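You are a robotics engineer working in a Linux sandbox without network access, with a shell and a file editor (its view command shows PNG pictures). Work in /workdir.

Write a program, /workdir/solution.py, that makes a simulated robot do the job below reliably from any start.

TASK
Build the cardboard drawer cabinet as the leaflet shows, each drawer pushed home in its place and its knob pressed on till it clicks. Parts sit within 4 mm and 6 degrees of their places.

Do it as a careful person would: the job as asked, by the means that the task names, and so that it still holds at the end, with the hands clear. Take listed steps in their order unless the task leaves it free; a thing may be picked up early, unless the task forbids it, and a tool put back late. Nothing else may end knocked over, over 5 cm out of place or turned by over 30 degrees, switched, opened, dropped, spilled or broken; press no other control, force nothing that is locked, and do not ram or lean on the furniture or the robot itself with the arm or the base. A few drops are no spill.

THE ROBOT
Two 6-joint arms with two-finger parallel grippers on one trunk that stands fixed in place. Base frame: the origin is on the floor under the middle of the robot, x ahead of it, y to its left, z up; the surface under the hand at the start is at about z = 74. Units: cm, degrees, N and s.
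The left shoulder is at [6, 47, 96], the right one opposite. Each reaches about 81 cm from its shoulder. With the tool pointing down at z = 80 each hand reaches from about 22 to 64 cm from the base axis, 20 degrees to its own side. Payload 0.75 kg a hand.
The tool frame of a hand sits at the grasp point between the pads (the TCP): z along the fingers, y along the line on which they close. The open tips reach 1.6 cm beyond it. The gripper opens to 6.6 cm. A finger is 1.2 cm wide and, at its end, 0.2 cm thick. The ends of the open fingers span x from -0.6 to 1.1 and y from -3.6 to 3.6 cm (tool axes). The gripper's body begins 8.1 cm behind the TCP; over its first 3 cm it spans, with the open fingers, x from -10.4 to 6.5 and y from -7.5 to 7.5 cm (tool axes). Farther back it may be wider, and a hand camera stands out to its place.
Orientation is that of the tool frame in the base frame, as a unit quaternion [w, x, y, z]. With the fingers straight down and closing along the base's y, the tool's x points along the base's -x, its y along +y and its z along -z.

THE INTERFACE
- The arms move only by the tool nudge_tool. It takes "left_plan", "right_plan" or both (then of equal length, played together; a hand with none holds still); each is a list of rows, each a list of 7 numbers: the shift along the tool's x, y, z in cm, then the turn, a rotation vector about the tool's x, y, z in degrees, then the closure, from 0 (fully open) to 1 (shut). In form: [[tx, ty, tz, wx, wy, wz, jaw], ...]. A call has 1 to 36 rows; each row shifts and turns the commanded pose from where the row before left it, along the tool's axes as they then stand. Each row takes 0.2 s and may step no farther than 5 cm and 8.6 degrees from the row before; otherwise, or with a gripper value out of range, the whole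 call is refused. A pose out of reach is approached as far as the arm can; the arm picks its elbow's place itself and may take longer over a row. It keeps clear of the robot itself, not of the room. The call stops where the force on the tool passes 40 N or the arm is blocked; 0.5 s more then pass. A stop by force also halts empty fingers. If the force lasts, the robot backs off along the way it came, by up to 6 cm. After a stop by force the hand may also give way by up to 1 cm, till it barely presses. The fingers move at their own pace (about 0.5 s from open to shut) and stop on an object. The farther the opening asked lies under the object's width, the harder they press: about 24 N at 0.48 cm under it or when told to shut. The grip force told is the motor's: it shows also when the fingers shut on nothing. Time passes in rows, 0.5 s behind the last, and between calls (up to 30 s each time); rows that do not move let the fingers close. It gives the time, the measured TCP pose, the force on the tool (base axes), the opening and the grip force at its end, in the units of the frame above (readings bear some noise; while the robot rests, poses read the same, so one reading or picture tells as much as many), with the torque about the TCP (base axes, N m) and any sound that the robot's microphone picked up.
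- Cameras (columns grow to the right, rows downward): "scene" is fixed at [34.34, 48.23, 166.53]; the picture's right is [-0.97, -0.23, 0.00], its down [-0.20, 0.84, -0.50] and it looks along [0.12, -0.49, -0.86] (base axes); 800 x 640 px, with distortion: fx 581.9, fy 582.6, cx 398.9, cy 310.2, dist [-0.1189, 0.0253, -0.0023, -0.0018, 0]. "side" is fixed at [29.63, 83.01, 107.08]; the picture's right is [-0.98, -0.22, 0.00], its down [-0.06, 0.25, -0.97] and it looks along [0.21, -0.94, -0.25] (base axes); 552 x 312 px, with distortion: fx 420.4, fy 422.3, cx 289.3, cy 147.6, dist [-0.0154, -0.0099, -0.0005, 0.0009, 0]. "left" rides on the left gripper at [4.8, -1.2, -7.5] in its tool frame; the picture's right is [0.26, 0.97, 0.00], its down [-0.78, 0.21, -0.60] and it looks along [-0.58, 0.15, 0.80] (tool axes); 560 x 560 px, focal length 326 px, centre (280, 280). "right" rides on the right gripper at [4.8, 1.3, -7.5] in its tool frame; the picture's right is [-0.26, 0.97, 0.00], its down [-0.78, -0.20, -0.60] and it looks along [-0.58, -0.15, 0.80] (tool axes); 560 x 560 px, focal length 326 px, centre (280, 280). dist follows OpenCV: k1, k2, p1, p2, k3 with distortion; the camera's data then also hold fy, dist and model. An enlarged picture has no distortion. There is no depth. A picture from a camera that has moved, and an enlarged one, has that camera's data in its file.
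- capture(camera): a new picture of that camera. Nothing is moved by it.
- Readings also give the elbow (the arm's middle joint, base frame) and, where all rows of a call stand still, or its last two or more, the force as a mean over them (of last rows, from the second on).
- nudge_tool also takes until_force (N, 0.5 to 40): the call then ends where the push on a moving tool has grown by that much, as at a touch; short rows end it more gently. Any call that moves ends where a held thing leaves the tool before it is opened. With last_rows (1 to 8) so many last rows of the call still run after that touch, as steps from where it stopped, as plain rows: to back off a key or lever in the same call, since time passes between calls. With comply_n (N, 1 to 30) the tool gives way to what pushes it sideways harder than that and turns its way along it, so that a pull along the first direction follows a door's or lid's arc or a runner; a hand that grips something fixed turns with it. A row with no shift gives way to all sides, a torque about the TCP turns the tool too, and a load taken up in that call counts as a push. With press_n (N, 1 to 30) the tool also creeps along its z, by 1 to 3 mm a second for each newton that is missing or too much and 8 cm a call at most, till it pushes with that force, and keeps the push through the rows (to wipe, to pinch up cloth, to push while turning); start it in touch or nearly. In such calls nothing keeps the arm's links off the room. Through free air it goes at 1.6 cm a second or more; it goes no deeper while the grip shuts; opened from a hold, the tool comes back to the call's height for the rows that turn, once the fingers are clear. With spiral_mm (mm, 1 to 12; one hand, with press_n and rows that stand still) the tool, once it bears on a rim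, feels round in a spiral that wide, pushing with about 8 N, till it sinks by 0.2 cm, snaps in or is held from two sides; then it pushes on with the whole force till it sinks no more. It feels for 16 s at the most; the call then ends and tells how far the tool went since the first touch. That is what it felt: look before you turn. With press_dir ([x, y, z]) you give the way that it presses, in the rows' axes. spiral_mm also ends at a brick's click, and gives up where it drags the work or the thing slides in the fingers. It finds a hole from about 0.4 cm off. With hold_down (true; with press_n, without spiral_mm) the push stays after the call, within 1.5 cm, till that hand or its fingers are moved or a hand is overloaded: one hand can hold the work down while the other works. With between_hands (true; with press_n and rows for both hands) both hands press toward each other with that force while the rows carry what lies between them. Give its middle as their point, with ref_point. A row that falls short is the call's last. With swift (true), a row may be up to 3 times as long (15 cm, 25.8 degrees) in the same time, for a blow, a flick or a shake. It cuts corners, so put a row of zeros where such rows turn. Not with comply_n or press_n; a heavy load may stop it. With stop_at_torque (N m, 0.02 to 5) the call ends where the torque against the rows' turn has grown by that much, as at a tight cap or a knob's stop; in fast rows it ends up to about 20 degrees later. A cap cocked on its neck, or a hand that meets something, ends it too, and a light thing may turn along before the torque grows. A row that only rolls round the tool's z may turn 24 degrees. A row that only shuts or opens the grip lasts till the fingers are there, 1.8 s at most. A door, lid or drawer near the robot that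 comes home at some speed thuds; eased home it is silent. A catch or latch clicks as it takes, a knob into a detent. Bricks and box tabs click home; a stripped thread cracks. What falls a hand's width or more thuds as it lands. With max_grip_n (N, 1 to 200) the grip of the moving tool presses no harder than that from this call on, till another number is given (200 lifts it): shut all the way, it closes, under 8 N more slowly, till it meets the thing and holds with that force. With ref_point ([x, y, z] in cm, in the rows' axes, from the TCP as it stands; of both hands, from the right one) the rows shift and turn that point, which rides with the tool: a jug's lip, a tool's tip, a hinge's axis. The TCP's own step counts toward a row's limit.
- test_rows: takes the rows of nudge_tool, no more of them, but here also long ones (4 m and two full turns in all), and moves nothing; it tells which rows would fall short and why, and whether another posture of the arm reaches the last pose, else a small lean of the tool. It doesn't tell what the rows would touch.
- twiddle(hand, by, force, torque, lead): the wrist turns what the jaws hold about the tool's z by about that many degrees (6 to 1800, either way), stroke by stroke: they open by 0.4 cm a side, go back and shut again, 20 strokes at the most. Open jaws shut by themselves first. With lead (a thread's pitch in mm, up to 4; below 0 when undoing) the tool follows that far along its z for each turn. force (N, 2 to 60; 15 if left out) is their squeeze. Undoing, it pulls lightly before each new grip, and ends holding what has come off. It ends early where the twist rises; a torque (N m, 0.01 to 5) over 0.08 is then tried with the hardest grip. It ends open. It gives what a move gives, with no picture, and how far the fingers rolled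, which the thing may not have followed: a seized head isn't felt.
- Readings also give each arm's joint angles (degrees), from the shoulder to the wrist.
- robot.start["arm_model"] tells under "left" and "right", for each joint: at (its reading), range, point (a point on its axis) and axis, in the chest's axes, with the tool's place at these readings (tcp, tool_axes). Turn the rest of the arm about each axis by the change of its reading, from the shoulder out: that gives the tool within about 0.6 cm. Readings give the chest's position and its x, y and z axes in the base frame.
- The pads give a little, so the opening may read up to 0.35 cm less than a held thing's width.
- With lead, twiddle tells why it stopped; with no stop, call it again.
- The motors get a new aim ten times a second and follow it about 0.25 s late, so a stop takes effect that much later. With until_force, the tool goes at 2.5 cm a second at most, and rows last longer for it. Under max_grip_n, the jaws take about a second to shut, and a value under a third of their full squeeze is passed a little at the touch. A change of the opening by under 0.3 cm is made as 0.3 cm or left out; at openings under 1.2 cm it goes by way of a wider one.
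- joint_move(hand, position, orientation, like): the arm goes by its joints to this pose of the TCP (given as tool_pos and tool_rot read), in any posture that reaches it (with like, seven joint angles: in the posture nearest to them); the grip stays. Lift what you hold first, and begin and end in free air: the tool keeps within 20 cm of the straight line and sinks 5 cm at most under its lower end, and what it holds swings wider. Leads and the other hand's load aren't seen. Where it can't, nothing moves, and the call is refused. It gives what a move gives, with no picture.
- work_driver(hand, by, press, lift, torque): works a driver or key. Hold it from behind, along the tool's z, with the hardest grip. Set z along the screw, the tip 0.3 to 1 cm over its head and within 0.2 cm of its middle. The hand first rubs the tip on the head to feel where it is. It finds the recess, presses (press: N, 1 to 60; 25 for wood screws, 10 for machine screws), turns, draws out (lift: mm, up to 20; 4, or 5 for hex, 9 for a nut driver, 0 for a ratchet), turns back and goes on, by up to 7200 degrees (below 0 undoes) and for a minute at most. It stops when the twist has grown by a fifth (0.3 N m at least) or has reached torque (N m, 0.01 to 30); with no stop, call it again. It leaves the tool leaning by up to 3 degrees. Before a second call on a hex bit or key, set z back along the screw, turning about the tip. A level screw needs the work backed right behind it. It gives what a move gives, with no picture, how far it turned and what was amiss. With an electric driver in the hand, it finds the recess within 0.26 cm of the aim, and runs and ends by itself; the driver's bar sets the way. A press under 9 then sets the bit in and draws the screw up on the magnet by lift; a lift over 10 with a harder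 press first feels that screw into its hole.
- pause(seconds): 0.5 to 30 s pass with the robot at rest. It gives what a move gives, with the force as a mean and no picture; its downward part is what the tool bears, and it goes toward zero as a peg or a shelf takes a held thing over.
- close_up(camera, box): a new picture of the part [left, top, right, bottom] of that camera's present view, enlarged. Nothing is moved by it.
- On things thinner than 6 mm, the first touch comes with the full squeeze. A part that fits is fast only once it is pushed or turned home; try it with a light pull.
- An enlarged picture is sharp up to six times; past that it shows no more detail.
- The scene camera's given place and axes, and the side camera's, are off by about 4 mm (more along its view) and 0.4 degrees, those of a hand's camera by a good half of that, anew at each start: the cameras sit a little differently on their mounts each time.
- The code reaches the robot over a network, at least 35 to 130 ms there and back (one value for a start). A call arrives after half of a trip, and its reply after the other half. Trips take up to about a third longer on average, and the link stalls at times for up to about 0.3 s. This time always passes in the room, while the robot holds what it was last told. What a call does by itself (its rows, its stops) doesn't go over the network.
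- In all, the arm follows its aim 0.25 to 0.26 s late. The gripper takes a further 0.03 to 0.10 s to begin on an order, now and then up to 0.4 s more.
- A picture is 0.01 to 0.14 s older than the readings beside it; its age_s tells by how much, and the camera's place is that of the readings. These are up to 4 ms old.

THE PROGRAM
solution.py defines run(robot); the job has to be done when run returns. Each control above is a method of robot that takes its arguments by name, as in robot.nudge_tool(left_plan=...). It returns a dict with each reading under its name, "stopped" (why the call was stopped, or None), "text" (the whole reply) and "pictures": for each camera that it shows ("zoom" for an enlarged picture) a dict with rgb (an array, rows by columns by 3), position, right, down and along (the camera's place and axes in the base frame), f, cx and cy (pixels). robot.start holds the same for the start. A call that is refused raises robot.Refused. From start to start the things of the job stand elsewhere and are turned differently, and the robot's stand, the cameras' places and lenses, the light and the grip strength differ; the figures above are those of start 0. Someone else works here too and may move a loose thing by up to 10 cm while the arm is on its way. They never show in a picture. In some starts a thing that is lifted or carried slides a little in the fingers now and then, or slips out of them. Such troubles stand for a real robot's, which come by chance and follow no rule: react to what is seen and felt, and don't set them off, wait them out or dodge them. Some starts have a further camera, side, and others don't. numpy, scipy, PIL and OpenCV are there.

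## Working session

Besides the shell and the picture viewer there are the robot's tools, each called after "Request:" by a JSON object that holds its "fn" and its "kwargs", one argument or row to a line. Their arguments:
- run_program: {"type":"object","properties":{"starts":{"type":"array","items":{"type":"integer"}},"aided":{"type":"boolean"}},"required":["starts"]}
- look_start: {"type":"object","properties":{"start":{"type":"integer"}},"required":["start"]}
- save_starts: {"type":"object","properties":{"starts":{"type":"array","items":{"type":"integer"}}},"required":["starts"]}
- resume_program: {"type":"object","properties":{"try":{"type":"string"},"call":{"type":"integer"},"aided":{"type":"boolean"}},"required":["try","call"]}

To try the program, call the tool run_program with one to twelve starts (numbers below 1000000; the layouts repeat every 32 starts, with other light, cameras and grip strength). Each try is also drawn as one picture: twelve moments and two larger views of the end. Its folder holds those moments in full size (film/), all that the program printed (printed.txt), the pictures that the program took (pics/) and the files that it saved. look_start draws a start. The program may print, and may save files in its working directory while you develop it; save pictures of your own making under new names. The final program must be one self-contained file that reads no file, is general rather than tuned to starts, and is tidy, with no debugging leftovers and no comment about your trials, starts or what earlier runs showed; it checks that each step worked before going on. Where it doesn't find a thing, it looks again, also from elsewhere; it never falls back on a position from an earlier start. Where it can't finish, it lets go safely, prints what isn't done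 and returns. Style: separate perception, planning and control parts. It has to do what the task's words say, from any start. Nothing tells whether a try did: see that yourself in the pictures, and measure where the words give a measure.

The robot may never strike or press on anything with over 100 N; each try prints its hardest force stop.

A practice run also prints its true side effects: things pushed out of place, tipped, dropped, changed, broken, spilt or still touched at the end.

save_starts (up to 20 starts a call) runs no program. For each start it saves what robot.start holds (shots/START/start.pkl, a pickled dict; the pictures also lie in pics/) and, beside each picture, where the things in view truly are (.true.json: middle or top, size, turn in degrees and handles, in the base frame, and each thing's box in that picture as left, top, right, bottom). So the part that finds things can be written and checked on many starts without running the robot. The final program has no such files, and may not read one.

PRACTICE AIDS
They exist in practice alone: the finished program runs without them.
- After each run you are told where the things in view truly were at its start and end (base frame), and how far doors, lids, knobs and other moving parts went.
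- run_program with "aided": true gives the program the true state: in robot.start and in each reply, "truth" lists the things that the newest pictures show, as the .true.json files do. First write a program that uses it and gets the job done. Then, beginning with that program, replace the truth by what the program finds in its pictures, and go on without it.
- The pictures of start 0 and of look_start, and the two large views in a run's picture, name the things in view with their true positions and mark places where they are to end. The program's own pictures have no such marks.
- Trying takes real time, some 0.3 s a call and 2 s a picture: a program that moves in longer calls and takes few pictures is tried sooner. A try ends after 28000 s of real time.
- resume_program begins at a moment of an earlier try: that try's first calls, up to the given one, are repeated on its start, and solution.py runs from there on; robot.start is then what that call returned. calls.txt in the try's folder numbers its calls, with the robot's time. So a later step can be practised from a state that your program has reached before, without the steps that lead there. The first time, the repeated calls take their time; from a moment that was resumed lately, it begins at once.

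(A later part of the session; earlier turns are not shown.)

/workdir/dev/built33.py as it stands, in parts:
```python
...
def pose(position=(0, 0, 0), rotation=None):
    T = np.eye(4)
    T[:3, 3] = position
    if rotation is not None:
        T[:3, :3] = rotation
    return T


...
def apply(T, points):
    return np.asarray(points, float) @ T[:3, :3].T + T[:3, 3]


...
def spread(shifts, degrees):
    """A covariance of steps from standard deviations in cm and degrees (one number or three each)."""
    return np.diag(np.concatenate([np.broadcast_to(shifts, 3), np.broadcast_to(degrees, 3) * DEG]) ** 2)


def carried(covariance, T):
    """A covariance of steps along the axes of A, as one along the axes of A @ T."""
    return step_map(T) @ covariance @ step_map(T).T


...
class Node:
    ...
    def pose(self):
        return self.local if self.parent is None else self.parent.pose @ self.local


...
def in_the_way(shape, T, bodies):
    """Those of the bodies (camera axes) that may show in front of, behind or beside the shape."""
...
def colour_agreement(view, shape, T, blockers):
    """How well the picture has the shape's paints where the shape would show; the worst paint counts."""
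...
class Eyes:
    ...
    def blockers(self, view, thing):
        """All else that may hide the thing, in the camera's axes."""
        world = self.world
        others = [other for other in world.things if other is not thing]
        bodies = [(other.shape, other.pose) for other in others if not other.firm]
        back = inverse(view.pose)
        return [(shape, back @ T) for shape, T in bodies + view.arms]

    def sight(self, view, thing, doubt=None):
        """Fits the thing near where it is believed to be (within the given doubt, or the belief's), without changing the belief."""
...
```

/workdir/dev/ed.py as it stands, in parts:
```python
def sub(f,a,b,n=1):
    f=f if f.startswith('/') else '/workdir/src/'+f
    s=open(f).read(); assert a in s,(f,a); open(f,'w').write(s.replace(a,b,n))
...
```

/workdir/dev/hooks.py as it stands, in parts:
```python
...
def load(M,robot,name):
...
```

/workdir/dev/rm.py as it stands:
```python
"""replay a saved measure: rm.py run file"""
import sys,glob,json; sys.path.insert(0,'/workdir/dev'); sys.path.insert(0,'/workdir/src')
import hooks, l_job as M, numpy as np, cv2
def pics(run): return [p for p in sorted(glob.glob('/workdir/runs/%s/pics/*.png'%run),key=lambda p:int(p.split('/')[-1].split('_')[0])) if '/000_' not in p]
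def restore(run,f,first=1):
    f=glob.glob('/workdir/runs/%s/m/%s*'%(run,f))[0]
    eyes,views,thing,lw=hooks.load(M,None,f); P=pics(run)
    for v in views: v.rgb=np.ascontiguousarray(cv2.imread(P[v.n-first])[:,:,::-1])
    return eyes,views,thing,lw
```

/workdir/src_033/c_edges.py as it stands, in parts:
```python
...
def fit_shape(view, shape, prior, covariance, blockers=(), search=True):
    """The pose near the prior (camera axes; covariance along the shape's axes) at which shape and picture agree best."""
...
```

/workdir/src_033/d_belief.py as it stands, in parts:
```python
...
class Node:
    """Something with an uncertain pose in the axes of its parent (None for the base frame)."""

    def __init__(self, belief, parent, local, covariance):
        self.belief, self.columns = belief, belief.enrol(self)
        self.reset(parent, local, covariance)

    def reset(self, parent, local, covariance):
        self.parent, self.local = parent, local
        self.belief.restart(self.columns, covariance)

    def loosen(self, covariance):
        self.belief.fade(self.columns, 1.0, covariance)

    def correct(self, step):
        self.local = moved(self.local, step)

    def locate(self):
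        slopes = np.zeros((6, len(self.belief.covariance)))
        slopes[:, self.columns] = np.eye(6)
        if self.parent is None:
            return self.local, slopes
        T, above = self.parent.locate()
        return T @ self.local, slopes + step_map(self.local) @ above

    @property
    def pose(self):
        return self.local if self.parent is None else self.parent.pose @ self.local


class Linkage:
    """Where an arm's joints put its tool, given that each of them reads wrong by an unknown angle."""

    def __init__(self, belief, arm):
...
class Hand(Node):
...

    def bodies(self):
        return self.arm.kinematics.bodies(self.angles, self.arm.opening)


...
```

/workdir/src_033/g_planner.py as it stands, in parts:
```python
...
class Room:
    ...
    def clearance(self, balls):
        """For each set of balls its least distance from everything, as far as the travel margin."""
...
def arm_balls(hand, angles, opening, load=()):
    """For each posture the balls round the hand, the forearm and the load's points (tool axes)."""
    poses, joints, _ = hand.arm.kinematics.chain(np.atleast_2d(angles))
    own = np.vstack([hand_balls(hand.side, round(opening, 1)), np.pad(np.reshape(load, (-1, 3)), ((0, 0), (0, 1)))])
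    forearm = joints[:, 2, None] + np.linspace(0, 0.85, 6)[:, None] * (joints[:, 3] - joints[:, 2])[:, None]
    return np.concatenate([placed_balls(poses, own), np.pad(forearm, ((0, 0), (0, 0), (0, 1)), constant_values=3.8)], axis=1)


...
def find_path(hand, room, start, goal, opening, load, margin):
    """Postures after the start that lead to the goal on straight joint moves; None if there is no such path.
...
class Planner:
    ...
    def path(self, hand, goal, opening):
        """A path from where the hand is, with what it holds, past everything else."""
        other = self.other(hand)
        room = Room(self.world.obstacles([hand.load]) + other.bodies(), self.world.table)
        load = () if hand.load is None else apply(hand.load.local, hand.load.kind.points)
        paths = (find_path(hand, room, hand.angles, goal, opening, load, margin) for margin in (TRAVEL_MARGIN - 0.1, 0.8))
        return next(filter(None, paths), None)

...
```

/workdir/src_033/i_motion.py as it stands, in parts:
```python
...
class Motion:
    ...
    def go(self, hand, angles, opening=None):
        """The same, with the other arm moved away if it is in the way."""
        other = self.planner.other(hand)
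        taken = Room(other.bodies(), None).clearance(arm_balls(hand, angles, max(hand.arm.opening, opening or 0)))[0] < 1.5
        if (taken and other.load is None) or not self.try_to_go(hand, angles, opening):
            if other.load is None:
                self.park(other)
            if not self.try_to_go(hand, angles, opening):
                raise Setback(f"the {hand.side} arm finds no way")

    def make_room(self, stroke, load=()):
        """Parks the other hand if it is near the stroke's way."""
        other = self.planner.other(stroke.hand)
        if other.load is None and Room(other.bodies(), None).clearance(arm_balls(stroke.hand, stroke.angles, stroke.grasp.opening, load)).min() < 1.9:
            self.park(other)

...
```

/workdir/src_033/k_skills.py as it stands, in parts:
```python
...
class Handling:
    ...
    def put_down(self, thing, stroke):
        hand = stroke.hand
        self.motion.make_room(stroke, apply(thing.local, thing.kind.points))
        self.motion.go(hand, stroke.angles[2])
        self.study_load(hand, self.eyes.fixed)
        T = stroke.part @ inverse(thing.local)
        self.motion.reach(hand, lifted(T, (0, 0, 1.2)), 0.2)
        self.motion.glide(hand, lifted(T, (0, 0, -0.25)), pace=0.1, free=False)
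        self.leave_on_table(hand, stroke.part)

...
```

View /workdir/v/m.png

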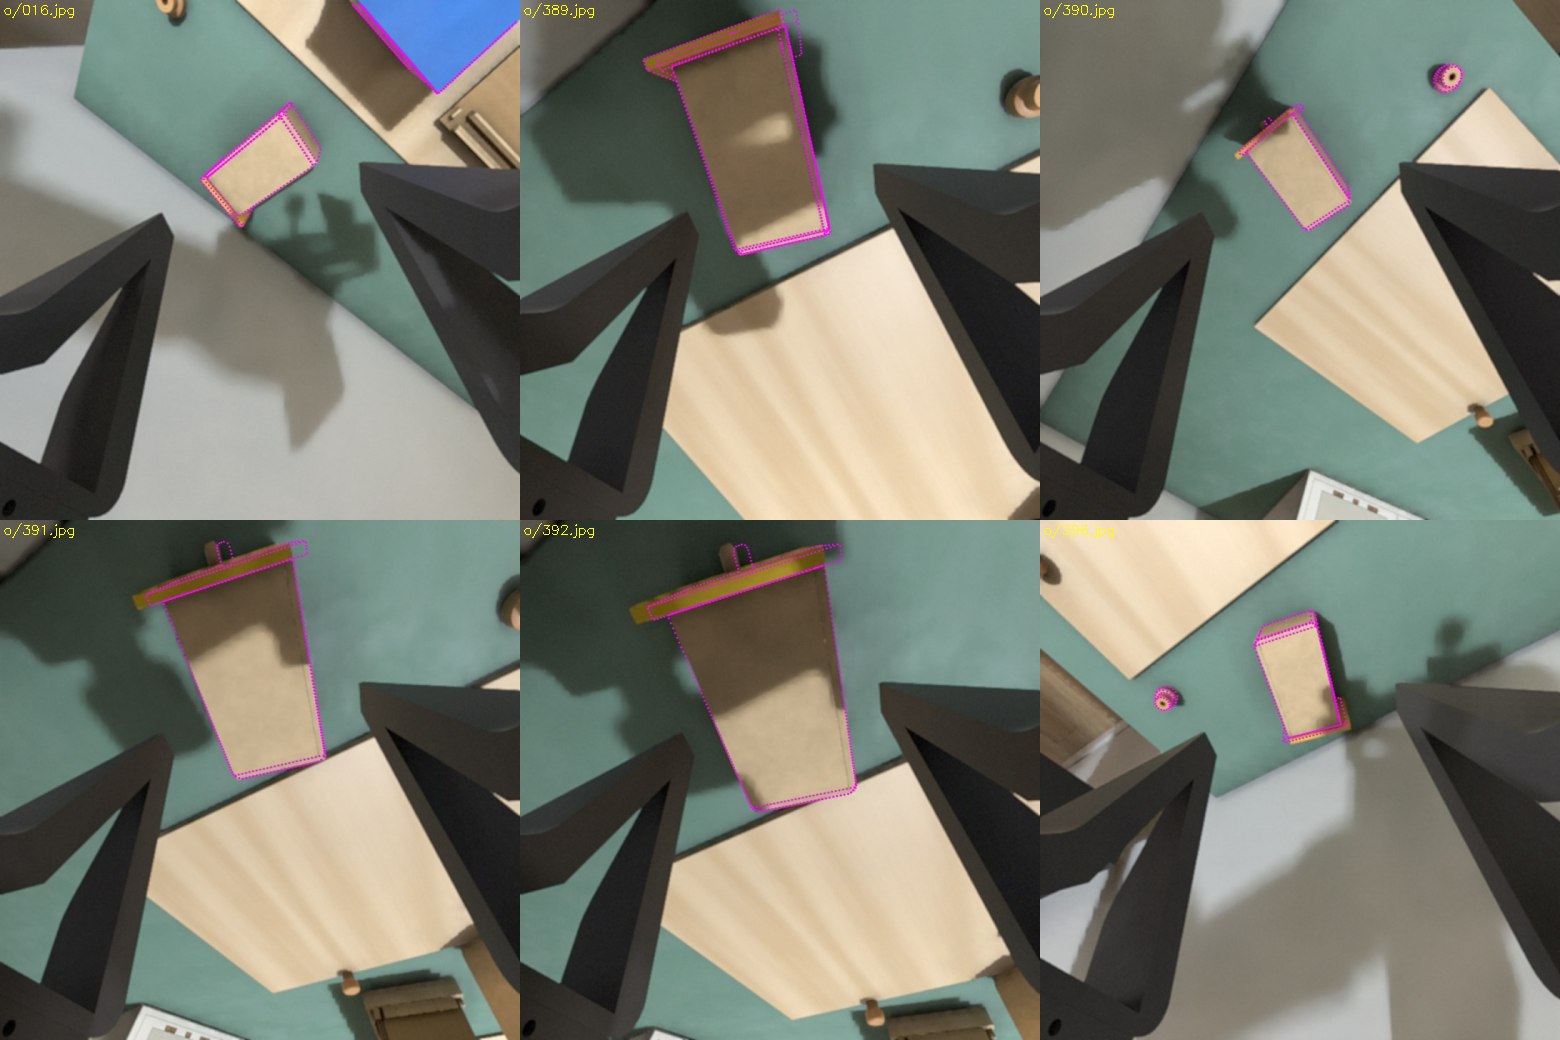

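```bash
cd /workdir/dev; sed -n 150,279p ../src/c_edges.py; cat > t39.py <<'E'
from rm import *
run=sys.argv[1]
for f in sys.argv[2:]:
    eyes,views,thing,lw=restore(run,f+'_yellow')
    v=views[0]; w=eyes.world
    s=eyes.sight(v,thing); shape=thing.shape
    doubt=M.carried(M.spread(0.15,1.5),M.pose(-shape.middle))
    bl=M.in_the_way(shape,s.fit.pose,eyes.blockers(v,thing))
    out=[]
    for mv in [np.eye(4),*thing.kind.lookalikes]:
        ft=M.fit_shape(v,shape,s.fit.pose@mv,doubt,bl); T=v.pose@ft.pose
        out.append('up%s m%.1f s%.2f n%d c%.2f'%(T[2,[0,2]].round().astype(int),ft.merit,ft.support,ft.count,M.colour_agreement(v,shape,ft.pose,bl)))
    print(f,thing.certain,' | '.join(out))
E
OMP_NUM_THREADS=1 python t39.py 034_start31 016 389 390 391 392 393 394 395 396 397 398
```

```text
    paints, facing, depth = render(view, outline.pixels[:, None] + 2**level * taps[:, None] * outline.normals[:, None], scene)
    wanted = shaded(paints, 0.75 * (1 - np.maximum(facing[..., 2], -0.4)))
    jumps = np.nan_to_num(np.linalg.norm(np.diff(wanted, axis=1), axis=2)) + 0.4 * np.diff(np.isnan(wanted[..., 0]), axis=1)
    jumps += 0.15 * np.linalg.norm(np.diff(facing, axis=1), axis=2) + 0.12 * (np.abs(np.diff(depth, axis=1)) > 0.3 + 0.01 * 2**level * depth[:, 1:])
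    jumps *= [0.4, 1, 1, 1, 0.4]
    bias = jumps @ (taps[1:] + taps[:-1]) / 2 / (jumps.sum(1) + 1e-6)
    worth = np.minimum(jumps.sum(1) / 0.45, 1) * np.minimum(2.5 * jumps[:, 2] / (jumps.sum(1) + 1e-6), 1)
    low, high = (wanted[:, 0] + wanted[:, 1]) / 2, (wanted[:, 4] + wanted[:, 5]) / 2

    across = np.arange(-reach - 2, reach + 3, dtype=np.float32)
    normals = outline.normals.astype(np.float32)
    line = (outline.pixels / 2**level + bias[:, None] * normals).astype(np.float32)[:, None] + across[:, None] * normals[:, None]
    along = normals[:, None, ::-1] * np.float32([1, -1])
    image = view.level(level)
    rows = [cv2.remap(image, line + np.float32(d) * along, None, cv2.INTER_LINEAR, borderMode=cv2.BORDER_REPLICATE) for d in (-3, -1.5, 0, 1.5, 3)]
    profile = sum(rows) / len(rows)
    slope = np.linalg.norm(profile[:, 2:] - profile[:, :-2], axis=2) / 2
    sideways = np.linalg.norm(rows[3] + rows[4] - rows[0] - rows[1], axis=2)[:, 2:-2] / 9
    before, here, after = slope[:, :-2], slope[:, 1:-1], slope[:, 2:]
    clean = np.maximum(here - 0.7 * sideways, 0) ** 2
    strength = np.where((here > before) & (here >= after), clean / (clean + 0.02**2), 0)
    offset = across[2:-2] + 0.5 * (before - after) / np.minimum(before - 2 * here + after, -1e-9)

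    seen_low, seen_high = profile[:, :-4], profile[:, 4:]
    change, due = seen_high - seen_low, np.nan_to_num(high - low)[:, None]
    known = np.isfinite(high - low)[:, :1]
    due_colour = np.linalg.norm(due[..., 1:], axis=2)
    wrong = known * (np.linalg.norm(change[..., 1:] - 0.8 * due[..., 1:], axis=2) / (0.12 + 0.3 * due_colour + 0.12 * np.abs(change[..., 0]))) ** 2
    wrong += 8 * np.minimum(due[..., 0] ** 2, 0.3) * (change[..., 0] * due[..., 0] < 0) / (1 + 4 * due_colour)
    for seen, side in ((seen_low, low), (seen_high, high)):
        miss = np.nan_to_num(np.linalg.norm(seen[..., 1:] - side[:, None, 1:], axis=2))
        wrong += (np.maximum(miss - 0.2 - 0.3 * np.nan_to_num(np.linalg.norm(side[:, None, 1:], axis=2)), 0) / 0.2) ** 2
    strength *= 0.06 + 0.94 * np.exp(-0.5 * wrong)
    best = np.argsort(-strength, axis=1)[:, :keep]
    return Peaks(np.take_along_axis(offset, best, 1).clip(-reach - 1, reach + 1), np.take_along_axis(strength, best, 1), worth)


@dataclass
class Fit:
    """A shape's pose in the camera's axes, with what the edges alone tell about it.
    The support is the share of its outline that lies on edges; the merit is the length that does, less some that doesn't."""

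    pose: np.ndarray
    information: np.ndarray
    pull: np.ndarray
    support: float
    count: int
    merit: float = 0.0

    def evidence(self, T, noise):
        """Information and pull on a step from T, allowing for so much further noise."""
        soften = np.linalg.inv(np.eye(6) + self.information @ noise)
        return soften @ self.information, soften @ (self.pull + self.information @ step_between(T, self.pose))


def climb(slopes, peaks, steps, mean, stiffness, widths, weight):
    """Improves several guesses of the step at once, over ever narrower edges."""
    for width in widths:
        miss = peaks.offsets[None] - (steps @ slopes.T)[:, :, None]
        likely = peaks.strengths[None] * np.exp(-0.5 * (miss / width) ** 2)
        total = likely.sum(2)
        trust = weight * peaks.worth / (total + 0.15) / width**2
        information = np.einsum("gn,ni,nj->gij", total * trust, slopes, slopes, optimize=True)
        pull = ((likely * miss).sum(2) * trust) @ slopes
        change = np.linalg.solve(information + stiffness, (pull + (mean - steps) @ stiffness)[..., None])[..., 0]
        steps = steps + change
    off = steps - mean
    merit = weight * np.log1p(likely.max(2) / 0.15) @ peaks.worth - 0.5 * np.einsum("gi,ij,gj->g", off, stiffness, off)
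    return steps, merit, information, pull - np.einsum("gij,gj->gi", information, change), likely.max(2)


def best_guesses(slopes, peaks, reach, mean, covariance, rng, count):
    """Draws steps from the prior and returns distinct ones that put most of the outline on edges."""
    pick = np.linspace(0, len(slopes) - 1, min(len(slopes), 160)).astype(int)
    slopes, offsets, strengths = slopes[pick], peaks.offsets[pick], peaks.strengths[pick]
    grid = np.arange(-reach - 6, reach + 7)
    table = (strengths[:, :, None] * np.exp(-0.5 * ((offsets[:, :, None] - grid) / 1.8) ** 2)).max(1)
    table = (np.log1p(table / 0.3) * peaks.worth[pick, None]).astype(np.float32)
    table -= 0.5 * ndimage.uniform_filter1d(table, 15, axis=1)
    root = np.linalg.cholesky(covariance + 1e-12 * np.eye(6))
    white = rng.normal(size=(2500, 6)) * rng.uniform(0.3, 1.6, (2500, 1))
    white[0] = 0
    for spread in (0.3, 0.12, None):
        moves = ((mean + white @ root.T) @ slopes.T).astype(np.float32)
        cells = np.clip(np.rint(moves - grid[0]), 0, len(grid) - 1).astype(int)
        merit = table[np.arange(len(slopes)), cells].mean(1) - 0.003 * (white**2).sum(1)
        chosen = []
        for i in np.argsort(-merit)[:300]:
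            if not chosen or np.sqrt(((moves[chosen] - moves[i]) ** 2).mean(1)).min() > 1.2:
                chosen.append(i)
                if len(chosen) == (20 if spread else count):
                    break
        white = white[chosen]
        if spread:
            white = np.concatenate([white, np.repeat(white, 50, 0) + spread * rng.normal(size=(50 * len(white), 6))])
    return mean + white @ root.T


def fit_shape(view, shape, prior, covariance, blockers=(), search=True):
    """The pose near the prior (camera axes; covariance along the shape's axes) at which shape and picture agree best."""
    rng = np.random.default_rng(1)
    stiffness = np.linalg.inv(covariance + 1e-10 * np.eye(6))
    T, doubt, level = prior, covariance, None
    for _ in range(7):
        outline = outline_of(view, shape, T, blockers, spacing=3.0)
        n = len(outline.points)
        if n < 12:
            return Fit(prior, np.zeros((6, 6)), np.zeros(6), 0.0, n)
        spread = 3 * np.sqrt(np.percentile(np.einsum("ni,ij,nj->n", outline.slopes, doubt, outline.slopes), 80))
        first, last = level is None, level == 0
        extent = np.ptp(outline.pixels, axis=0).max()
        coarsest = int(np.clip(np.log2(max(extent, 1) / 45), 0, 3))
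        level = int(np.clip(np.ceil(np.log2(max(spread, 1) / 24)), 0, coarsest)) if first else max(level - 1, 0)
        reach = int(np.clip(spread / 2**level, 4, 60))
        peaks = edge_peaks(view, outline, [(shape, T), *blockers], level, reach, min(3 + reach // 4, 12))
        slopes, mean = outline.slopes / 2**level, step_between(T, prior)
        weight = min(1.0, 60 / n)
        if search and not last and reach > 4:
            steps = best_guesses(slopes, peaks, reach, mean * first, doubt, rng, 8)
        else:
            steps = np.zeros((1, 6))
        widths = (1.0, 0.8, 0.7, 0.7) if last else (2.0, 1.6, 1.3, 1.0, 1.0, 0.8, 0.8)
        steps, merit, information, pull, hits = climb(slopes, peaks, steps, mean, stiffness, widths, weight)
        k = np.argmax(merit)
        T = moved(T, steps[k])
        if last:
            break
        doubt = np.linalg.inv(stiffness + information[k] * 2.0 / (weight * n * 3))
    merit = (hits[k] - 0.4) @ peaks.worth * outline.spacing * apply(T, shape.middle)[2] / view.f
    return Fit(T, information[k], pull[k], float(hits[k] @ peaks.worth / (peaks.worth.sum() + 1)), int(peaks.worth.sum()), merit)
016 False up[-1  0] m20.3 s0.68 n302 c0.58 | up[ 0 -1] m19.2 s0.62 n361 c0.45 | up[1 0] m-10.9 s0.27 n358 c0.37 | up[0 1] m11.5 s0.51 n441 c0.16
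389 False up[-1  0] m8.6 s0.56 n354 c0.83 | up[ 0 -1] m15.2 s0.58 n472 c0.66 | up[1 0] m-6.5 s0.30 n374 c0.61 | up[0 1] m-5.2 s0.33 n414 c0.45
390 True up[ 0 -1] m19.1 s0.71 n256 c0.72 | up[1 0] m13.4 s0.57 n329 c0.67 | up[0 1] m-0.3 s0.40 n348 c0.74 | up[-1  0] m11.6 s0.58 n266 c0.80
391 True up[ 0 -1] m10.0 s0.56 n372 c0.79 | up[1 0] m2.4 s0.44 n382 c0.74 | up[0 1] m-12.3 s0.26 n485 c0.72 | up[-1  0] m3.9 s0.47 n379 c0.87
392 True up[ 0 -1] m5.9 s0.49 n419 c0.79 | up[1 0] m-1.8 s0.37 n376 c0.74 | up[0 1] m-10.1 s0.28 n482 c0.77 | up[-1  0] m1.9 s0.43 n376 c0.89
393 True up[ 0 -1] m19.3 s0.70 n257 c0.77 | up[1 0] m14.1 s0.58 n328 c0.73 | up[0 1] m0.2 s0.40 n344 c0.78 | up[-1  0] m10.7 s0.57 n262 c0.85
394 True up[ 0 -1] m9.6 s0.55 n344 c0.57 | up[1 0] m5.5 s0.49 n373 c0.57 | up[0 1] m-5.9 s0.34 n442 c0.18 | up[-1  0] m13.3 s0.61 n378 c0.78
395 True up[ 0 -1] m8.8 s0.55 n368 c0.66 | up[1 0] m12.6 s0.60 n373 c0.56 | up[0 1] m-5.5 s0.34 n443 c0.18 | up[-1  0] m16.2 s0.64 n379 c0.77
396 True up[ 0 -1] m27.9 s0.73 n360 c0.67 | up[1 0] m18.4 s0.65 n315 c0.46 | up[0 1] m13.1 s0.53 n436 c0.23 | up[-1  0] m26.0 s0.73 n343 c0.74
397 True up[ 0 -1] m7.4 s0.54 n396 c0.45 | up[1 0] m-0.2 s0.39 n362 c0.30 | up[0 1] m-14.3 s0.24 n485 c0.19 | up[-1  0] m-0.1 s0.40 n353 c0.42
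398 True up[ 0 -1] m6.0 s0.51 n455 c0.71 | up[1 0] m0.6 s0.41 n362 c0.64 | up[0 1] m-14.3 s0.24 n485 c0.20 | up[-1  0] m8.4 s0.55 n357 c0.86
```

```bash
cd /workdir; ls shots | wc -l; python - <<'E'
import json,glob
for s in range(32):
    fs=glob.glob(f'shots/{s}/pics/*scene*.true.json')+glob.glob(f'shots/{s}/*scene*.true.json')
    if not fs: print(s,'none'); continue
    d=json.load(open(fs[0])); d=d if isinstance(d,list) else d.get('things',d)
    o=[]
    for t in d:
        if 'drawer' in t['name']:
            c=t.get('centre') or t.get('middle')
            if c[2]<78.5: o.append((t['name'],c,t.get('tilt')))
    if o: print(s,o)
E
cd dev; sed -i 's/doubt=M.carried(M.spread(0.15,1.5)/doubt=M.carried(M.spread(0.35,3.5)/' t39.py; OMP_NUM_THREADS=1 python t39.py 034_start31 016 389 390 391 392 393 394 395 396 397 398
```

```text
32
3 [('narrow white drawer', [35.5, -14.0, 76.5], 87)]
12 [('narrow yellow drawer', [44.0, -55.9, 76.5], 87)]
15 [('narrow white drawer', [32.9, -12.9, 76.5], 87)]
16 [('narrow white drawer', [39.8, -12.8, 76.5], 87)]
31 [('narrow yellow drawer', [43.5, -56.4, 76.5], 87)]
016 False up[-1  0] m20.3 s0.68 n303 c0.58 | up[ 0 -1] m21.2 s0.64 n359 c0.42 | up[1 0] m18.7 s0.63 n343 c0.29 | up[0 1] m11.5 s0.51 n441 c0.17
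389 False up[-1  0] m8.6 s0.56 n352 c0.84 | up[ 0 -1] m14.0 s0.56 n470 c0.65 | up[1 0] m8.7 s0.52 n350 c0.53 | up[0 1] m-1.7 s0.38 n455 c0.44
390 True up[ 0 -1] m19.1 s0.71 n256 c0.73 | up[1 0] m22.2 s0.68 n336 c0.70 | up[0 1] m7.3 s0.48 n360 c0.76 | up[-1  0] m17.7 s0.68 n269 c0.84
391 True up[ 0 -1] m9.7 s0.56 n372 c0.79 | up[1 0] m8.9 s0.55 n353 c0.75 | up[0 1] m-4.2 s0.35 n484 c0.79 | up[-1  0] m9.2 s0.56 n377 c0.82
392 True up[ 0 -1] m5.6 s0.49 n419 c0.83 | up[1 0] m3.8 s0.47 n378 c0.76 | up[0 1] m-7.0 s0.32 n484 c0.78 | up[-1  0] m6.6 s0.51 n375 c0.87
393 True up[ 0 -1] m19.3 s0.71 n257 c0.77 | up[1 0] m20.2 s0.65 n336 c0.77 | up[0 1] m5.7 s0.47 n353 c0.78 | up[-1  0] m14.9 s0.63 n269 c0.81
394 True up[ 0 -1] m4.3 s0.47 n341 c0.76 | up[1 0] m11.1 s0.58 n371 c0.53 | up[0 1] m-3.2 s0.37 n442 c0.23 | up[-1  0] m13.5 s0.61 n379 c0.78
395 True up[ 0 -1] m8.9 s0.55 n368 c0.66 | up[1 0] m12.6 s0.59 n373 c0.56 | up[0 1] m-3.0 s0.37 n429 c0.22 | up[-1  0] m15.9 s0.64 n380 c0.78
396 True up[ 0 -1] m28.0 s0.73 n361 c0.68 | up[1 0] m18.8 s0.65 n317 c0.43 | up[0 1] m15.4 s0.55 n437 c0.23 | up[-1  0] m27.2 s0.74 n345 c0.75
397 True up[ 0 -1] m6.9 s0.53 n397 c0.72 | up[1 0] m4.9 s0.49 n358 c0.61 | up[0 1] m-8.4 s0.30 n485 c0.43 | up[-1  0] m7.9 s0.54 n353 c0.86
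398 True up[ 0 -1] m5.9 s0.50 n456 c0.71 | up[1 0] m6.0 s0.51 n361 c0.62 | up[0 1] m-6.9 s0.32 n488 c0.45 | up[-1  0] m8.7 s0.55 n355 c0.86
```

```bash
cd /workdir; python - <<'E'
import sys; sys.path.insert(0,'dev')
from ed import *
sub('d_belief.py','''    def bodies(self):
        return self.arm.kinematics.bodies(self.angles, self.arm.opening)
''','''    @property
    def load_points(self):
        """Points all over what it holds, in the tool's axes."""
        return () if self.load is None else apply(self.load.local, self.load.kind.points)

    def bodies(self):
        return self.arm.kinematics.bodies(self.angles, self.arm.opening)
''')
sub('g_planner.py','''        load = () if hand.load is None else apply(hand.load.local, hand.load.kind.points)
        paths = (find_path(hand, room, hand.angles, goal, opening, load, margin)''','''        paths = (find_path(hand, room, hand.angles, goal, opening, hand.load_points, margin)''')
sub('g_planner.py','''        load = () if hand.load is None else apply(hand.load.local, hand.load.kind.points)
        costs = costs + 0.3 * np.nan_to_num(np.abs(angles - hand.angles).max(1))
''','''        costs, load = costs + 0.3 * np.nan_to_num(np.abs(angles - hand.angles).max(1)), hand.load_points
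''')
sub('i_motion.py','''.clearance(arm_balls(hand, angles, max(hand.arm.opening, opening or 0)))[0] < 1.5''','''.clearance(arm_balls(hand, angles, max(hand.arm.opening, opening or 0), hand.load_points))[0] < 1.9''')
sub('k_skills.py','self.motion.make_room(stroke, apply(thing.local, thing.kind.points))','self.motion.make_room(stroke, hand.load_points)')
E
cat src/k2_fitting.py
```

```text
from k_skills import *  # dev

# =============================================================================
# Control, part 5: fitting the parts into the cabinet
# =============================================================================

# How far (x, y, z, degrees) a part can be from its place and yet be seated. A drawer may still have to be pushed home.
SEATED = {BACK: (0.36, 1.0, 0.36, 6.5), WALL: (0.36, 0.65, 0.36, 4.5), DECK: (0.4, 0.45, 0.33, 4.0), ROOF: (0.8, 1.3, 0.28, 4.0)}
SEATED |= {kind: (0.4, 5.4, 0.38, 4.5) for kind in DRAWERS.values()}
HOLDING_FORCE, PRESSING_FORCES = 14.0, (3, 5, 7, 9, 11, 13, 15)
FEELING_SPOTS = [0.07 * math.sqrt(n) * rotation(Y * n * 137.5 * DEG) @ X for n in range(12)]
MOST_RACKING, HOME = 0.9, 0.27


class Insertion:
    """A held part on its way into its place. Points are shifts from that place, in its host's axes."""

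    def __init__(self, thing, place, host, stroke, cameras):
        self.thing, self.place, self.host, self.stroke, self.cameras = thing, place, host, stroke, cameras
        self.hand, self.landmarks, self.spots = stroke.hand, None, itertools.cycle(FEELING_SPOTS)
        self.look, self.gate, self.release = np.array(stroke.entry[1:])
        self.way = np.rint(unit(self.release - self.gate))
        ahead = apply(stroke.part, thing.kind.points) @ self.way
        self.front = thing.kind.points[ahead > ahead.max() - 0.5].mean(0)

    @property
    def direction(self):
        return self.host.pose[:3, :3] @ self.way

    @property
    def gauge(self):
        """What counts when aiming: where the part's leading end is across the way."""
        return gauge(apply(self.thing.local, self.front), np.clip(0.7 * self.thing.shape.radius, 1.5, 6), self.direction @ self.hand.pose[:3, :3])

    def tool_at(self, point):
        return self.host.pose @ pose(point) @ self.stroke.part @ inverse(self.thing.local)

    def miss(self, point):
        """The shift that would bring the part's leading end to the point."""
        return point + apply(self.stroke.part - inverse(self.host.pose) @ self.thing.pose, self.front)

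    def across(self, shift):
        return shift - (shift @ self.way) * self.way

    def short_of(self, point):
        """How far the part, or one end of it, is still short of the point."""
        points = self.thing.kind.points
        return np.max((apply(pose(point) @ self.stroke.part, points) - apply(inverse(self.host.pose) @ self.thing.pose, points)) @ self.way)


class Skills(Handling):
    def look_at_work(self, cameras, *things):
        """New views of the things, with the cabinet's frame measured in them."""
        world = self.world
        views = self.eyes.shots(cameras, things)
        found = [self.eyes.measure(views, world.plinth, shifting_leeway(world.plinth))]
        found += [self.eyes.measure(views, part, leeway_of(part)) for part in world.frame()]
        if found[0] is False and not any(found):
            world.plinth.misses += 1
            raise Setback("the cabinet is not where it was")
        return views

    def has_given_way(self, landmarks):
        return np.linalg.norm(self.world.landmarks() - landmarks, axis=1).max() > 0.55

    def compare(self, hand, host, cameras, slide=0.04, swing=0.5):
        """Measures the held part and what it goes onto in the same pictures."""
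        hand.load.loosen(grip_doubt(hand.load, slide, swing, 0.4 * swing))
        views = self.look_at_work(cameras, hand.load, host)
        if host.kind in DRAWERS.values():
            self.eyes.measure(views, host, leeway_of(host))
        if not self.measure_load(hand, views):
            self.study_load(hand)

    def post_watcher(self, stroke, thing, T):
        """Brings the other hand to where it sees a part at T, at the stroke's end; returns the cameras to work with."""
        watcher = self.planner.other(stroke.hand)
        angles = self.planner.watching(watcher, stroke, thing, T)
        if angles is not None and (np.abs(angles - watcher.angles).max() < DEG or self.motion.try_to_go(watcher, angles, FULL_OPENING)):
            return [watcher.side, stroke.hand.side]
        self.motion.park(watcher)
        return [stroke.hand.side, *self.eyes.fixed]

    def line_up(self, thing, place, stroke):
        """Brings the part before its place, on a stroke for the way that it really lies in the fingers."""
        hand, world, host = stroke.hand, self.world, self.world.host_of(place)
        for _ in range(3):
            self.motion.go(hand, stroke.angles[0])
            cameras = self.post_watcher(stroke, thing, host.pose @ pose(stroke.entry[2]) @ stroke.part)
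            thing.certain = thing.certain if thing.kind is ROOF else thing.kind in (WALL, BACK, KNOB)
            self.compare(hand, host, cameras + self.eyes.fixed, 0.1, 1.2)
            thing.certain = True
            held = replace(hand.grasp, pose=inverse(thing.local))
            strokes = list(itertools.islice(fittings(hand, place, host.pose, world.obstacles([thing]), world.table, [held]), 12))
            if not strokes:
                break
            stroke = min(strokes, key=lambda stroke: stroke.cost + 3 * np.abs(stroke.angles[0] - hand.angles).max())
            distance, angle = gap_between(hand.pose, hand.arm.kinematics.tool(stroke.angles[0]))
            if distance < 2.5 and angle < 12:
                return Insertion(thing, place, host, stroke, cameras)
        raise Setback(f"the {thing.kind.name} does not go in as it is held")

    def aim(self, insertion, point, within=0.07):
        """Brings the part to a point in free air, and looks again as long as that takes more than a small correction."""
        hand = insertion.hand
        for _ in range(3):
            self.compare(hand, insertion.host, insertion.cameras)
            T, front = insertion.tool_at(point()), apply(insertion.thing.local, insertion.front)
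            astray = np.linalg.norm(np.cross(apply(T, front) - apply(hand.pose, front), insertion.direction))
            self.motion.reach(hand, T, within, insertion.gauge)
            if astray < 4 * within:
                break
        insertion.landmarks = self.world.landmarks()

    def advance(self, insertion, point):
        """Moves the part, sideways first, on to a point, touching as it may, and measures where it has got to."""
        sideways = insertion.across(insertion.miss(point))
        first = [insertion.tool_at(point - 0.8 * (insertion.miss(point) - sideways))] if np.linalg.norm(sideways) > 0.15 else []
        self.motion.check_room(insertion.hand, insertion.tool_at(point))
        self.motion.glide(insertion.hand, *first, insertion.tool_at(point), pace=0.12, free=False)
        self.world.jostle([insertion.host])
        self.compare(insertion.hand, insertion.host, insertion.cameras + ["scene"], 0.12, 2.0)

    def work_in(self, insertion, point, slack=0.3, tries=3):
        """Advances the part to a point. Where it is caught, it is eased back toward its way and a little beyond.
        Returns whether it got there without shoving the cabinet."""
        ease = np.zeros(3)
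        for n in range(tries):
            self.advance(insertion, point + ease + 0.2 * n * insertion.way)
            if self.has_given_way(insertion.landmarks):
                break
            if insertion.miss(point) @ insertion.way < slack:
                return True
            ease = np.clip(ease + 0.6 * insertion.across(insertion.miss(point)), -0.35, 0.35)
        return False

    def lean_of_back(self):
        """How far the back's top edge stands off its line."""
        back = self.world.part_at("back")
        corners = apply(back.local, back.shape.vertices)
        return Y * (corners[corners[:, 2] > UPPER_FLOOR, 1].mean() - BACK_LINE)

    def lower(self, insertion):
        """Sets a wall or the back into its slot. Once well between the rails, it sinks home by itself when let go."""
        gate, release = insertion.gate, insertion.release
        self.aim(insertion, lambda: gate)
        if not self.work_in(insertion, gate - 1.05 * Z, 0.35):
            return False
        self.work_in(insertion, release - 0.12 * Z, 0.4, 2)
        return insertion.short_of(release) < gate[2] - 0.7

    def cover(self, insertion):
        """Sets the deck or the roof on the walls. The roof first catches the back's top edge and then sets it upright."""
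        gate, release, is_roof = insertion.gate, insertion.release, insertion.thing.kind is ROOF
        self.aim(insertion, lambda: gate + is_roof * self.lean_of_back())
        if not self.work_in(insertion, gate - 0.95 * Z + is_roof * self.lean_of_back()):
            return False
        self.work_in(insertion, release - 0.12 * Z, 0.3, 2)
        return insertion.short_of(release) < 0.45

    def slide(self, insertion):
        """Guides a drawer between its rails, a little above the floor, and sets it down part of the way in."""
        gate, release = insertion.gate, insertion.release
        self.aim(insertion, lambda: gate)
        self.aim(insertion, lambda: gate + (0, 1.0, -0.1))
        if not all(self.work_in(insertion, gate + (0, depth, -0.15)) for depth in (2.0, 2.9, 4.2)):
            return False
        self.advance(insertion, release + 0.15 * Z)
        return insertion.short_of(release) < 1.2

    def press(self, insertion):
        """Puts a knob on its peg and, with the cabinet held down, presses it till it snaps home."""
        hand, link = insertion.hand, insertion.hand.arm.link
        snaps = link.snaps
        if not any(self.offer(insertion, next(insertion.spots)) or link.snaps > snaps for _ in range(4)):
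            return False
        if link.snaps == snaps:
            with self.holding_down(insertion), self.motion.pushing(hand, apply(insertion.thing.local, insertion.front)) as push:
                for force in PRESSING_FORCES:
                    if not push(force * insertion.direction) or link.snaps > snaps:
                        break
            insertion.cameras = self.post_watcher(insertion.stroke, insertion.thing, insertion.thing.pose) if link.snaps == snaps else [hand.side]
        return link.snaps > snaps

    def offer(self, insertion, spot):
        """Creeps up to the peg with a knob, off the line by the spot; returns whether the knob went on.
        The steps are short because the waist lags behind the other joints."""
        hand, start = insertion.hand, insertion.gate + spot - 0.3 * Y
        self.aim(insertion, lambda: start, 0.05)
        for depth in (-1.2, -1.05, -0.93, -0.83):
            self.motion.glide(hand, insertion.tool_at(spot + depth * Y), pace=0.1)
        self.motion.reach(hand, insertion.tool_at(spot - 0.83 * Y), 0.05, insertion.gauge)
        for depth in (-0.74, -0.65, -0.54):
            self.motion.glide(hand, insertion.tool_at(spot + depth * Y), pace=0.1, free=False)
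        self.advance(insertion, -0.36 * Y - insertion.across(insertion.miss(np.zeros(3))))
        centred = np.linalg.norm(insertion.across(insertion.miss(np.zeros(3)))) < 0.13
        if insertion.short_of(insertion.release) < PEG_LENGTH - (0.05 if centred else 0.13):
            return True
        self.motion.glide(hand, insertion.tool_at(start), pace=0.12, free=False)
        return False

    @contextlib.contextmanager
    def holding_down(self, insertion):
        """Lets the other hand's shut fingers press on the front of the roof."""
        hand, roof = self.planner.other(insertion.hand), self.world.part_at("roof")
        stroke = self.planner.holding(hand, roof, insertion.stroke, insertion.thing.middle)
        if stroke is None or not self.motion.try_to_go(hand, stroke.angles[0], 0.0):
            raise Setback("the cabinet cannot be held down")
        self.look_at_work([hand.side], roof)
        T = roof.pose @ stroke.grasp.pose
        self.motion.glide(hand, lifted(T, 1.0 * Z))
        self.motion.glide(hand, lifted(T, -0.3 * Z), pace=0.1, free=False)
        try:
            with self.motion.pushing(hand, FINGERTIP) as push:
                if not all(push(-share * HOLDING_FORCE * Z) for share in (0.4, 1.0)):
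                    raise Setback("the hand does not stay on the roof")
                yield
        finally:
            self.motion.glide(hand, lifted(hand.pose, 1.5 * Z), hand.arm.kinematics.tool(stroke.angles[0]), free=False)

    def withdraw(self, insertion):
        """Takes the part straight back out."""
        hand, inside = insertion.hand, (insertion.release - insertion.gate) @ insertion.way - insertion.short_of(insertion.release)
        self.motion.glide(hand, lifted(hand.pose, -(max(inside, 0) + 0.5) * insertion.direction), pace=0.15, free=False)

    def leave(self, insertion):
        insertion.thing.detach(insertion.host, np.zeros((6, 6)))
        self.let_go(insertion.hand)
        self.back_off(insertion.hand)

    def fit(self, thing, place, stroke):
        insertion = self.line_up(thing, place, stroke)
        hand, look, gate = insertion.hand, insertion.look, insertion.gate
        insert = {WALL: self.lower, BACK: self.lower, DECK: self.cover, ROOF: self.cover, KNOB: self.press}.get(thing.kind, self.slide)
        for _ in range(3):
            self.motion.glide(hand, insertion.tool_at(look), insertion.tool_at((look + gate) / 2))
            try:
                if insert(insertion):
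                    break
            except Setback:
                self.withdraw(insertion)
                raise
            self.withdraw(insertion)
            if self.world.racking() > MOST_RACKING:
                raise Setback(f"the {thing.kind.name} racks the cabinet")
        else:
            thing.certain = thing.kind not in (DECK, ROOF)
            raise Setback(f"the {thing.kind.name} does not go in")
        self.leave(insertion)
        self.inspect(thing, place, insertion.stroke.part, insertion.cameras)

    def inspect(self, thing, place, T, cameras):
        """Measures a part that was let go in the cabinet. It counts as built if it lies at T, or is a drawer on its way there."""
        world, host, middle = self.world, self.world.host_of(place), pose(thing.shape.middle)
        world.jostle([host])
        thing.reset(host, shift(y=((thing.local - T) @ middle)[1, 3]) @ T, carried(spread(0.12, 1.5), inverse(middle)))
        leeway = carried(spread(0.6, 7), inverse(middle))
        found = self.eyes.measure(self.look_at_work(cameras + self.eyes.fixed, thing, host), thing, leeway)
        off = np.abs([*((thing.local - T) @ middle)[:3, 3], gap_between(T, thing.local)[1]])
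        if thing.kind in SEATED and not (found and np.all(off < SEATED[thing.kind])):
            thing.detach(None, leeway / 9)
            thing.place, thing.misses = None, 0 if found else 1
            raise Setback(f"the {place.name} does not sit in its place")
        thing.place, thing.firm = place, thing.kind in (WALL, KNOB)
        if thing.firm:
            thing.reset(host, T, np.zeros((6, 6)))
        world.rebuild()

    def push_home(self, drawer):
        """Pushes a drawer on its knob, or with a fingertip on either side of its peg, till it is home and no farther."""
        world, place, host, short = self.world, drawer.place, drawer.parent, max(-offset_of(drawer)[1], 0.6)
        pushing = replace(place, entries=[[(0, -short - 3.5, 1.0), (0, -short - 2, 0), (0, -short - 1, 0), (0, 0, 0)]])
        grasps = KNOB_PUSHES if world.firm_on(drawer) else PUSHES
        self.clear_way(drawer, pushing, grasps)
        options = [next(fittings(hand, pushing, host.pose, world.obstacles([drawer, *world.firm_on(drawer)]), world.table, grasps), None) for hand in world.hands.values()]
        stroke = min(filter(None, options), key=lambda stroke: stroke.cost + np.abs(stroke.angles[0] - stroke.hand.angles).max(), default=None)
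        if stroke is None:
            raise Setback(f"no hand can push the {place.name} home")
        hand = stroke.hand

        def tool_at(point):
            return host.pose @ pose(point) @ place.pose @ stroke.grasp.pose

        def still_out():
            if not self.eyes.measure(self.look_at_work(cameras, drawer, host), drawer, leeway_of(drawer)):
                raise Setback(f"the {place.name} is not to be seen")
            return protrusion(drawer)

        self.motion.go(hand, stroke.angles[0], stroke.grasp.opening)
        cameras = self.post_watcher(stroke, drawer, drawer.pose)
        for point in pushing.entries[0][1:3]:
            still_out()
            self.motion.reach(hand, tool_at(point), 0.12)
        T, landmarks, left = tool_at(-0.55 * Y), world.landmarks(), math.inf
        for _ in range(5):
            self.motion.glide(hand, T, pace=0.12, free=False)
            touched = (inverse(host.pose) @ hand.pose @ inverse(stroke.grasp.pose) - place.pose)[1, 3]
            drawer.local = shift(y=max(min(touched, 0) - offset_of(drawer)[1], 0)) @ drawer.local
            world.jostle([drawer])
            left, before = still_out(), left
            if left < 0.15 or before - 0.04 < left < HOME or self.has_given_way(landmarks):
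                break
            T = lifted(hand.pose, (left - 0.03) * host.pose[:3, 1])
        self.back_off(hand)
        self.inspect(drawer, place, place.pose, cameras)

    def straighten(self, roof):
        """Takes the roof by its handle and shifts it to its place, which also sets the back upright."""
        world, place = self.world, roof.place
        self.empty_hands()
        handles = [grasp for grasp in ROOF.grasps if grasp.pose[2, 3] > 2]
        stroke = cheapest(picks(hand, ROOF, roof.pose, world.obstacles([roof]), world.table, handles) for hand in world.hands.values())
        if stroke is None:
            raise Setback("no hand can take the roof's handle")
        hand, grasp = stroke.hand, stroke.grasp
        self.motion.go(hand, stroke.angles[0], grasp.opening)
        cameras = self.post_watcher(stroke, roof, roof.pose)
        for distance in (2.5, 0.0):
            self.look_at_work(cameras, roof)
            self.motion.reach(hand, roof.pose @ grasp.pose @ shift(z=-distance), 0.12)
        self.close_on(hand, roof, grasp)
        roof.place = None
        insertion = Insertion(roof, place, world.plinth, replace(stroke, part=place.pose, entry=place.entries[0]), cameras)
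        self.compare(hand, world.plinth, cameras, 0.1, 1.2)
        ease = 0.12 * Z
        for _ in range(4):
            self.advance(insertion, insertion.release + ease)
            miss = insertion.across(insertion.miss(insertion.release))
            if np.linalg.norm(miss) < 0.16:
                break
            ease = np.clip(ease + 0.8 * miss, -0.9, 0.9)
        self.motion.relax(hand)
        self.leave(insertion)
        self.inspect(roof, place, place.pose, cameras)

    def look_over(self):
        """Measures the frame and the drawers once more, from afar and from the front."""
        world, plinth = self.world, self.world.plinth
        drawers = [thing for thing in world.built() if thing.kind in DRAWERS.values()]
        unseen = world.frame() + drawers
        self.scout.clear_view()
        world.jostle(drawers)
        for hand in world.hands.values():
            toward = heading(-plinth.pose[:3, 1]) + (-50 if hand.side == "left" else 50)
            angles = self.planner.viewpoint(hand, apply(plinth.pose, (0, -3, 8)), 28, (toward - 15, toward, toward + 15), (30, 40, 50))
            cameras = [hand.side] if angles is not None and self.motion.try_to_go(hand, angles) else []
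            views = self.look_at_work(cameras + self.eyes.fixed, plinth, *world.frame())
            found = {thing: self.eyes.measure(views, thing, 2 * leeway_of(thing)) for thing in world.frame() + drawers}
            unseen = [thing for thing in unseen if found[thing] is False]
            self.motion.park(hand)
        if unseen:
            raise Setback(f"the {unseen[0].place.name} is not in its place")
```

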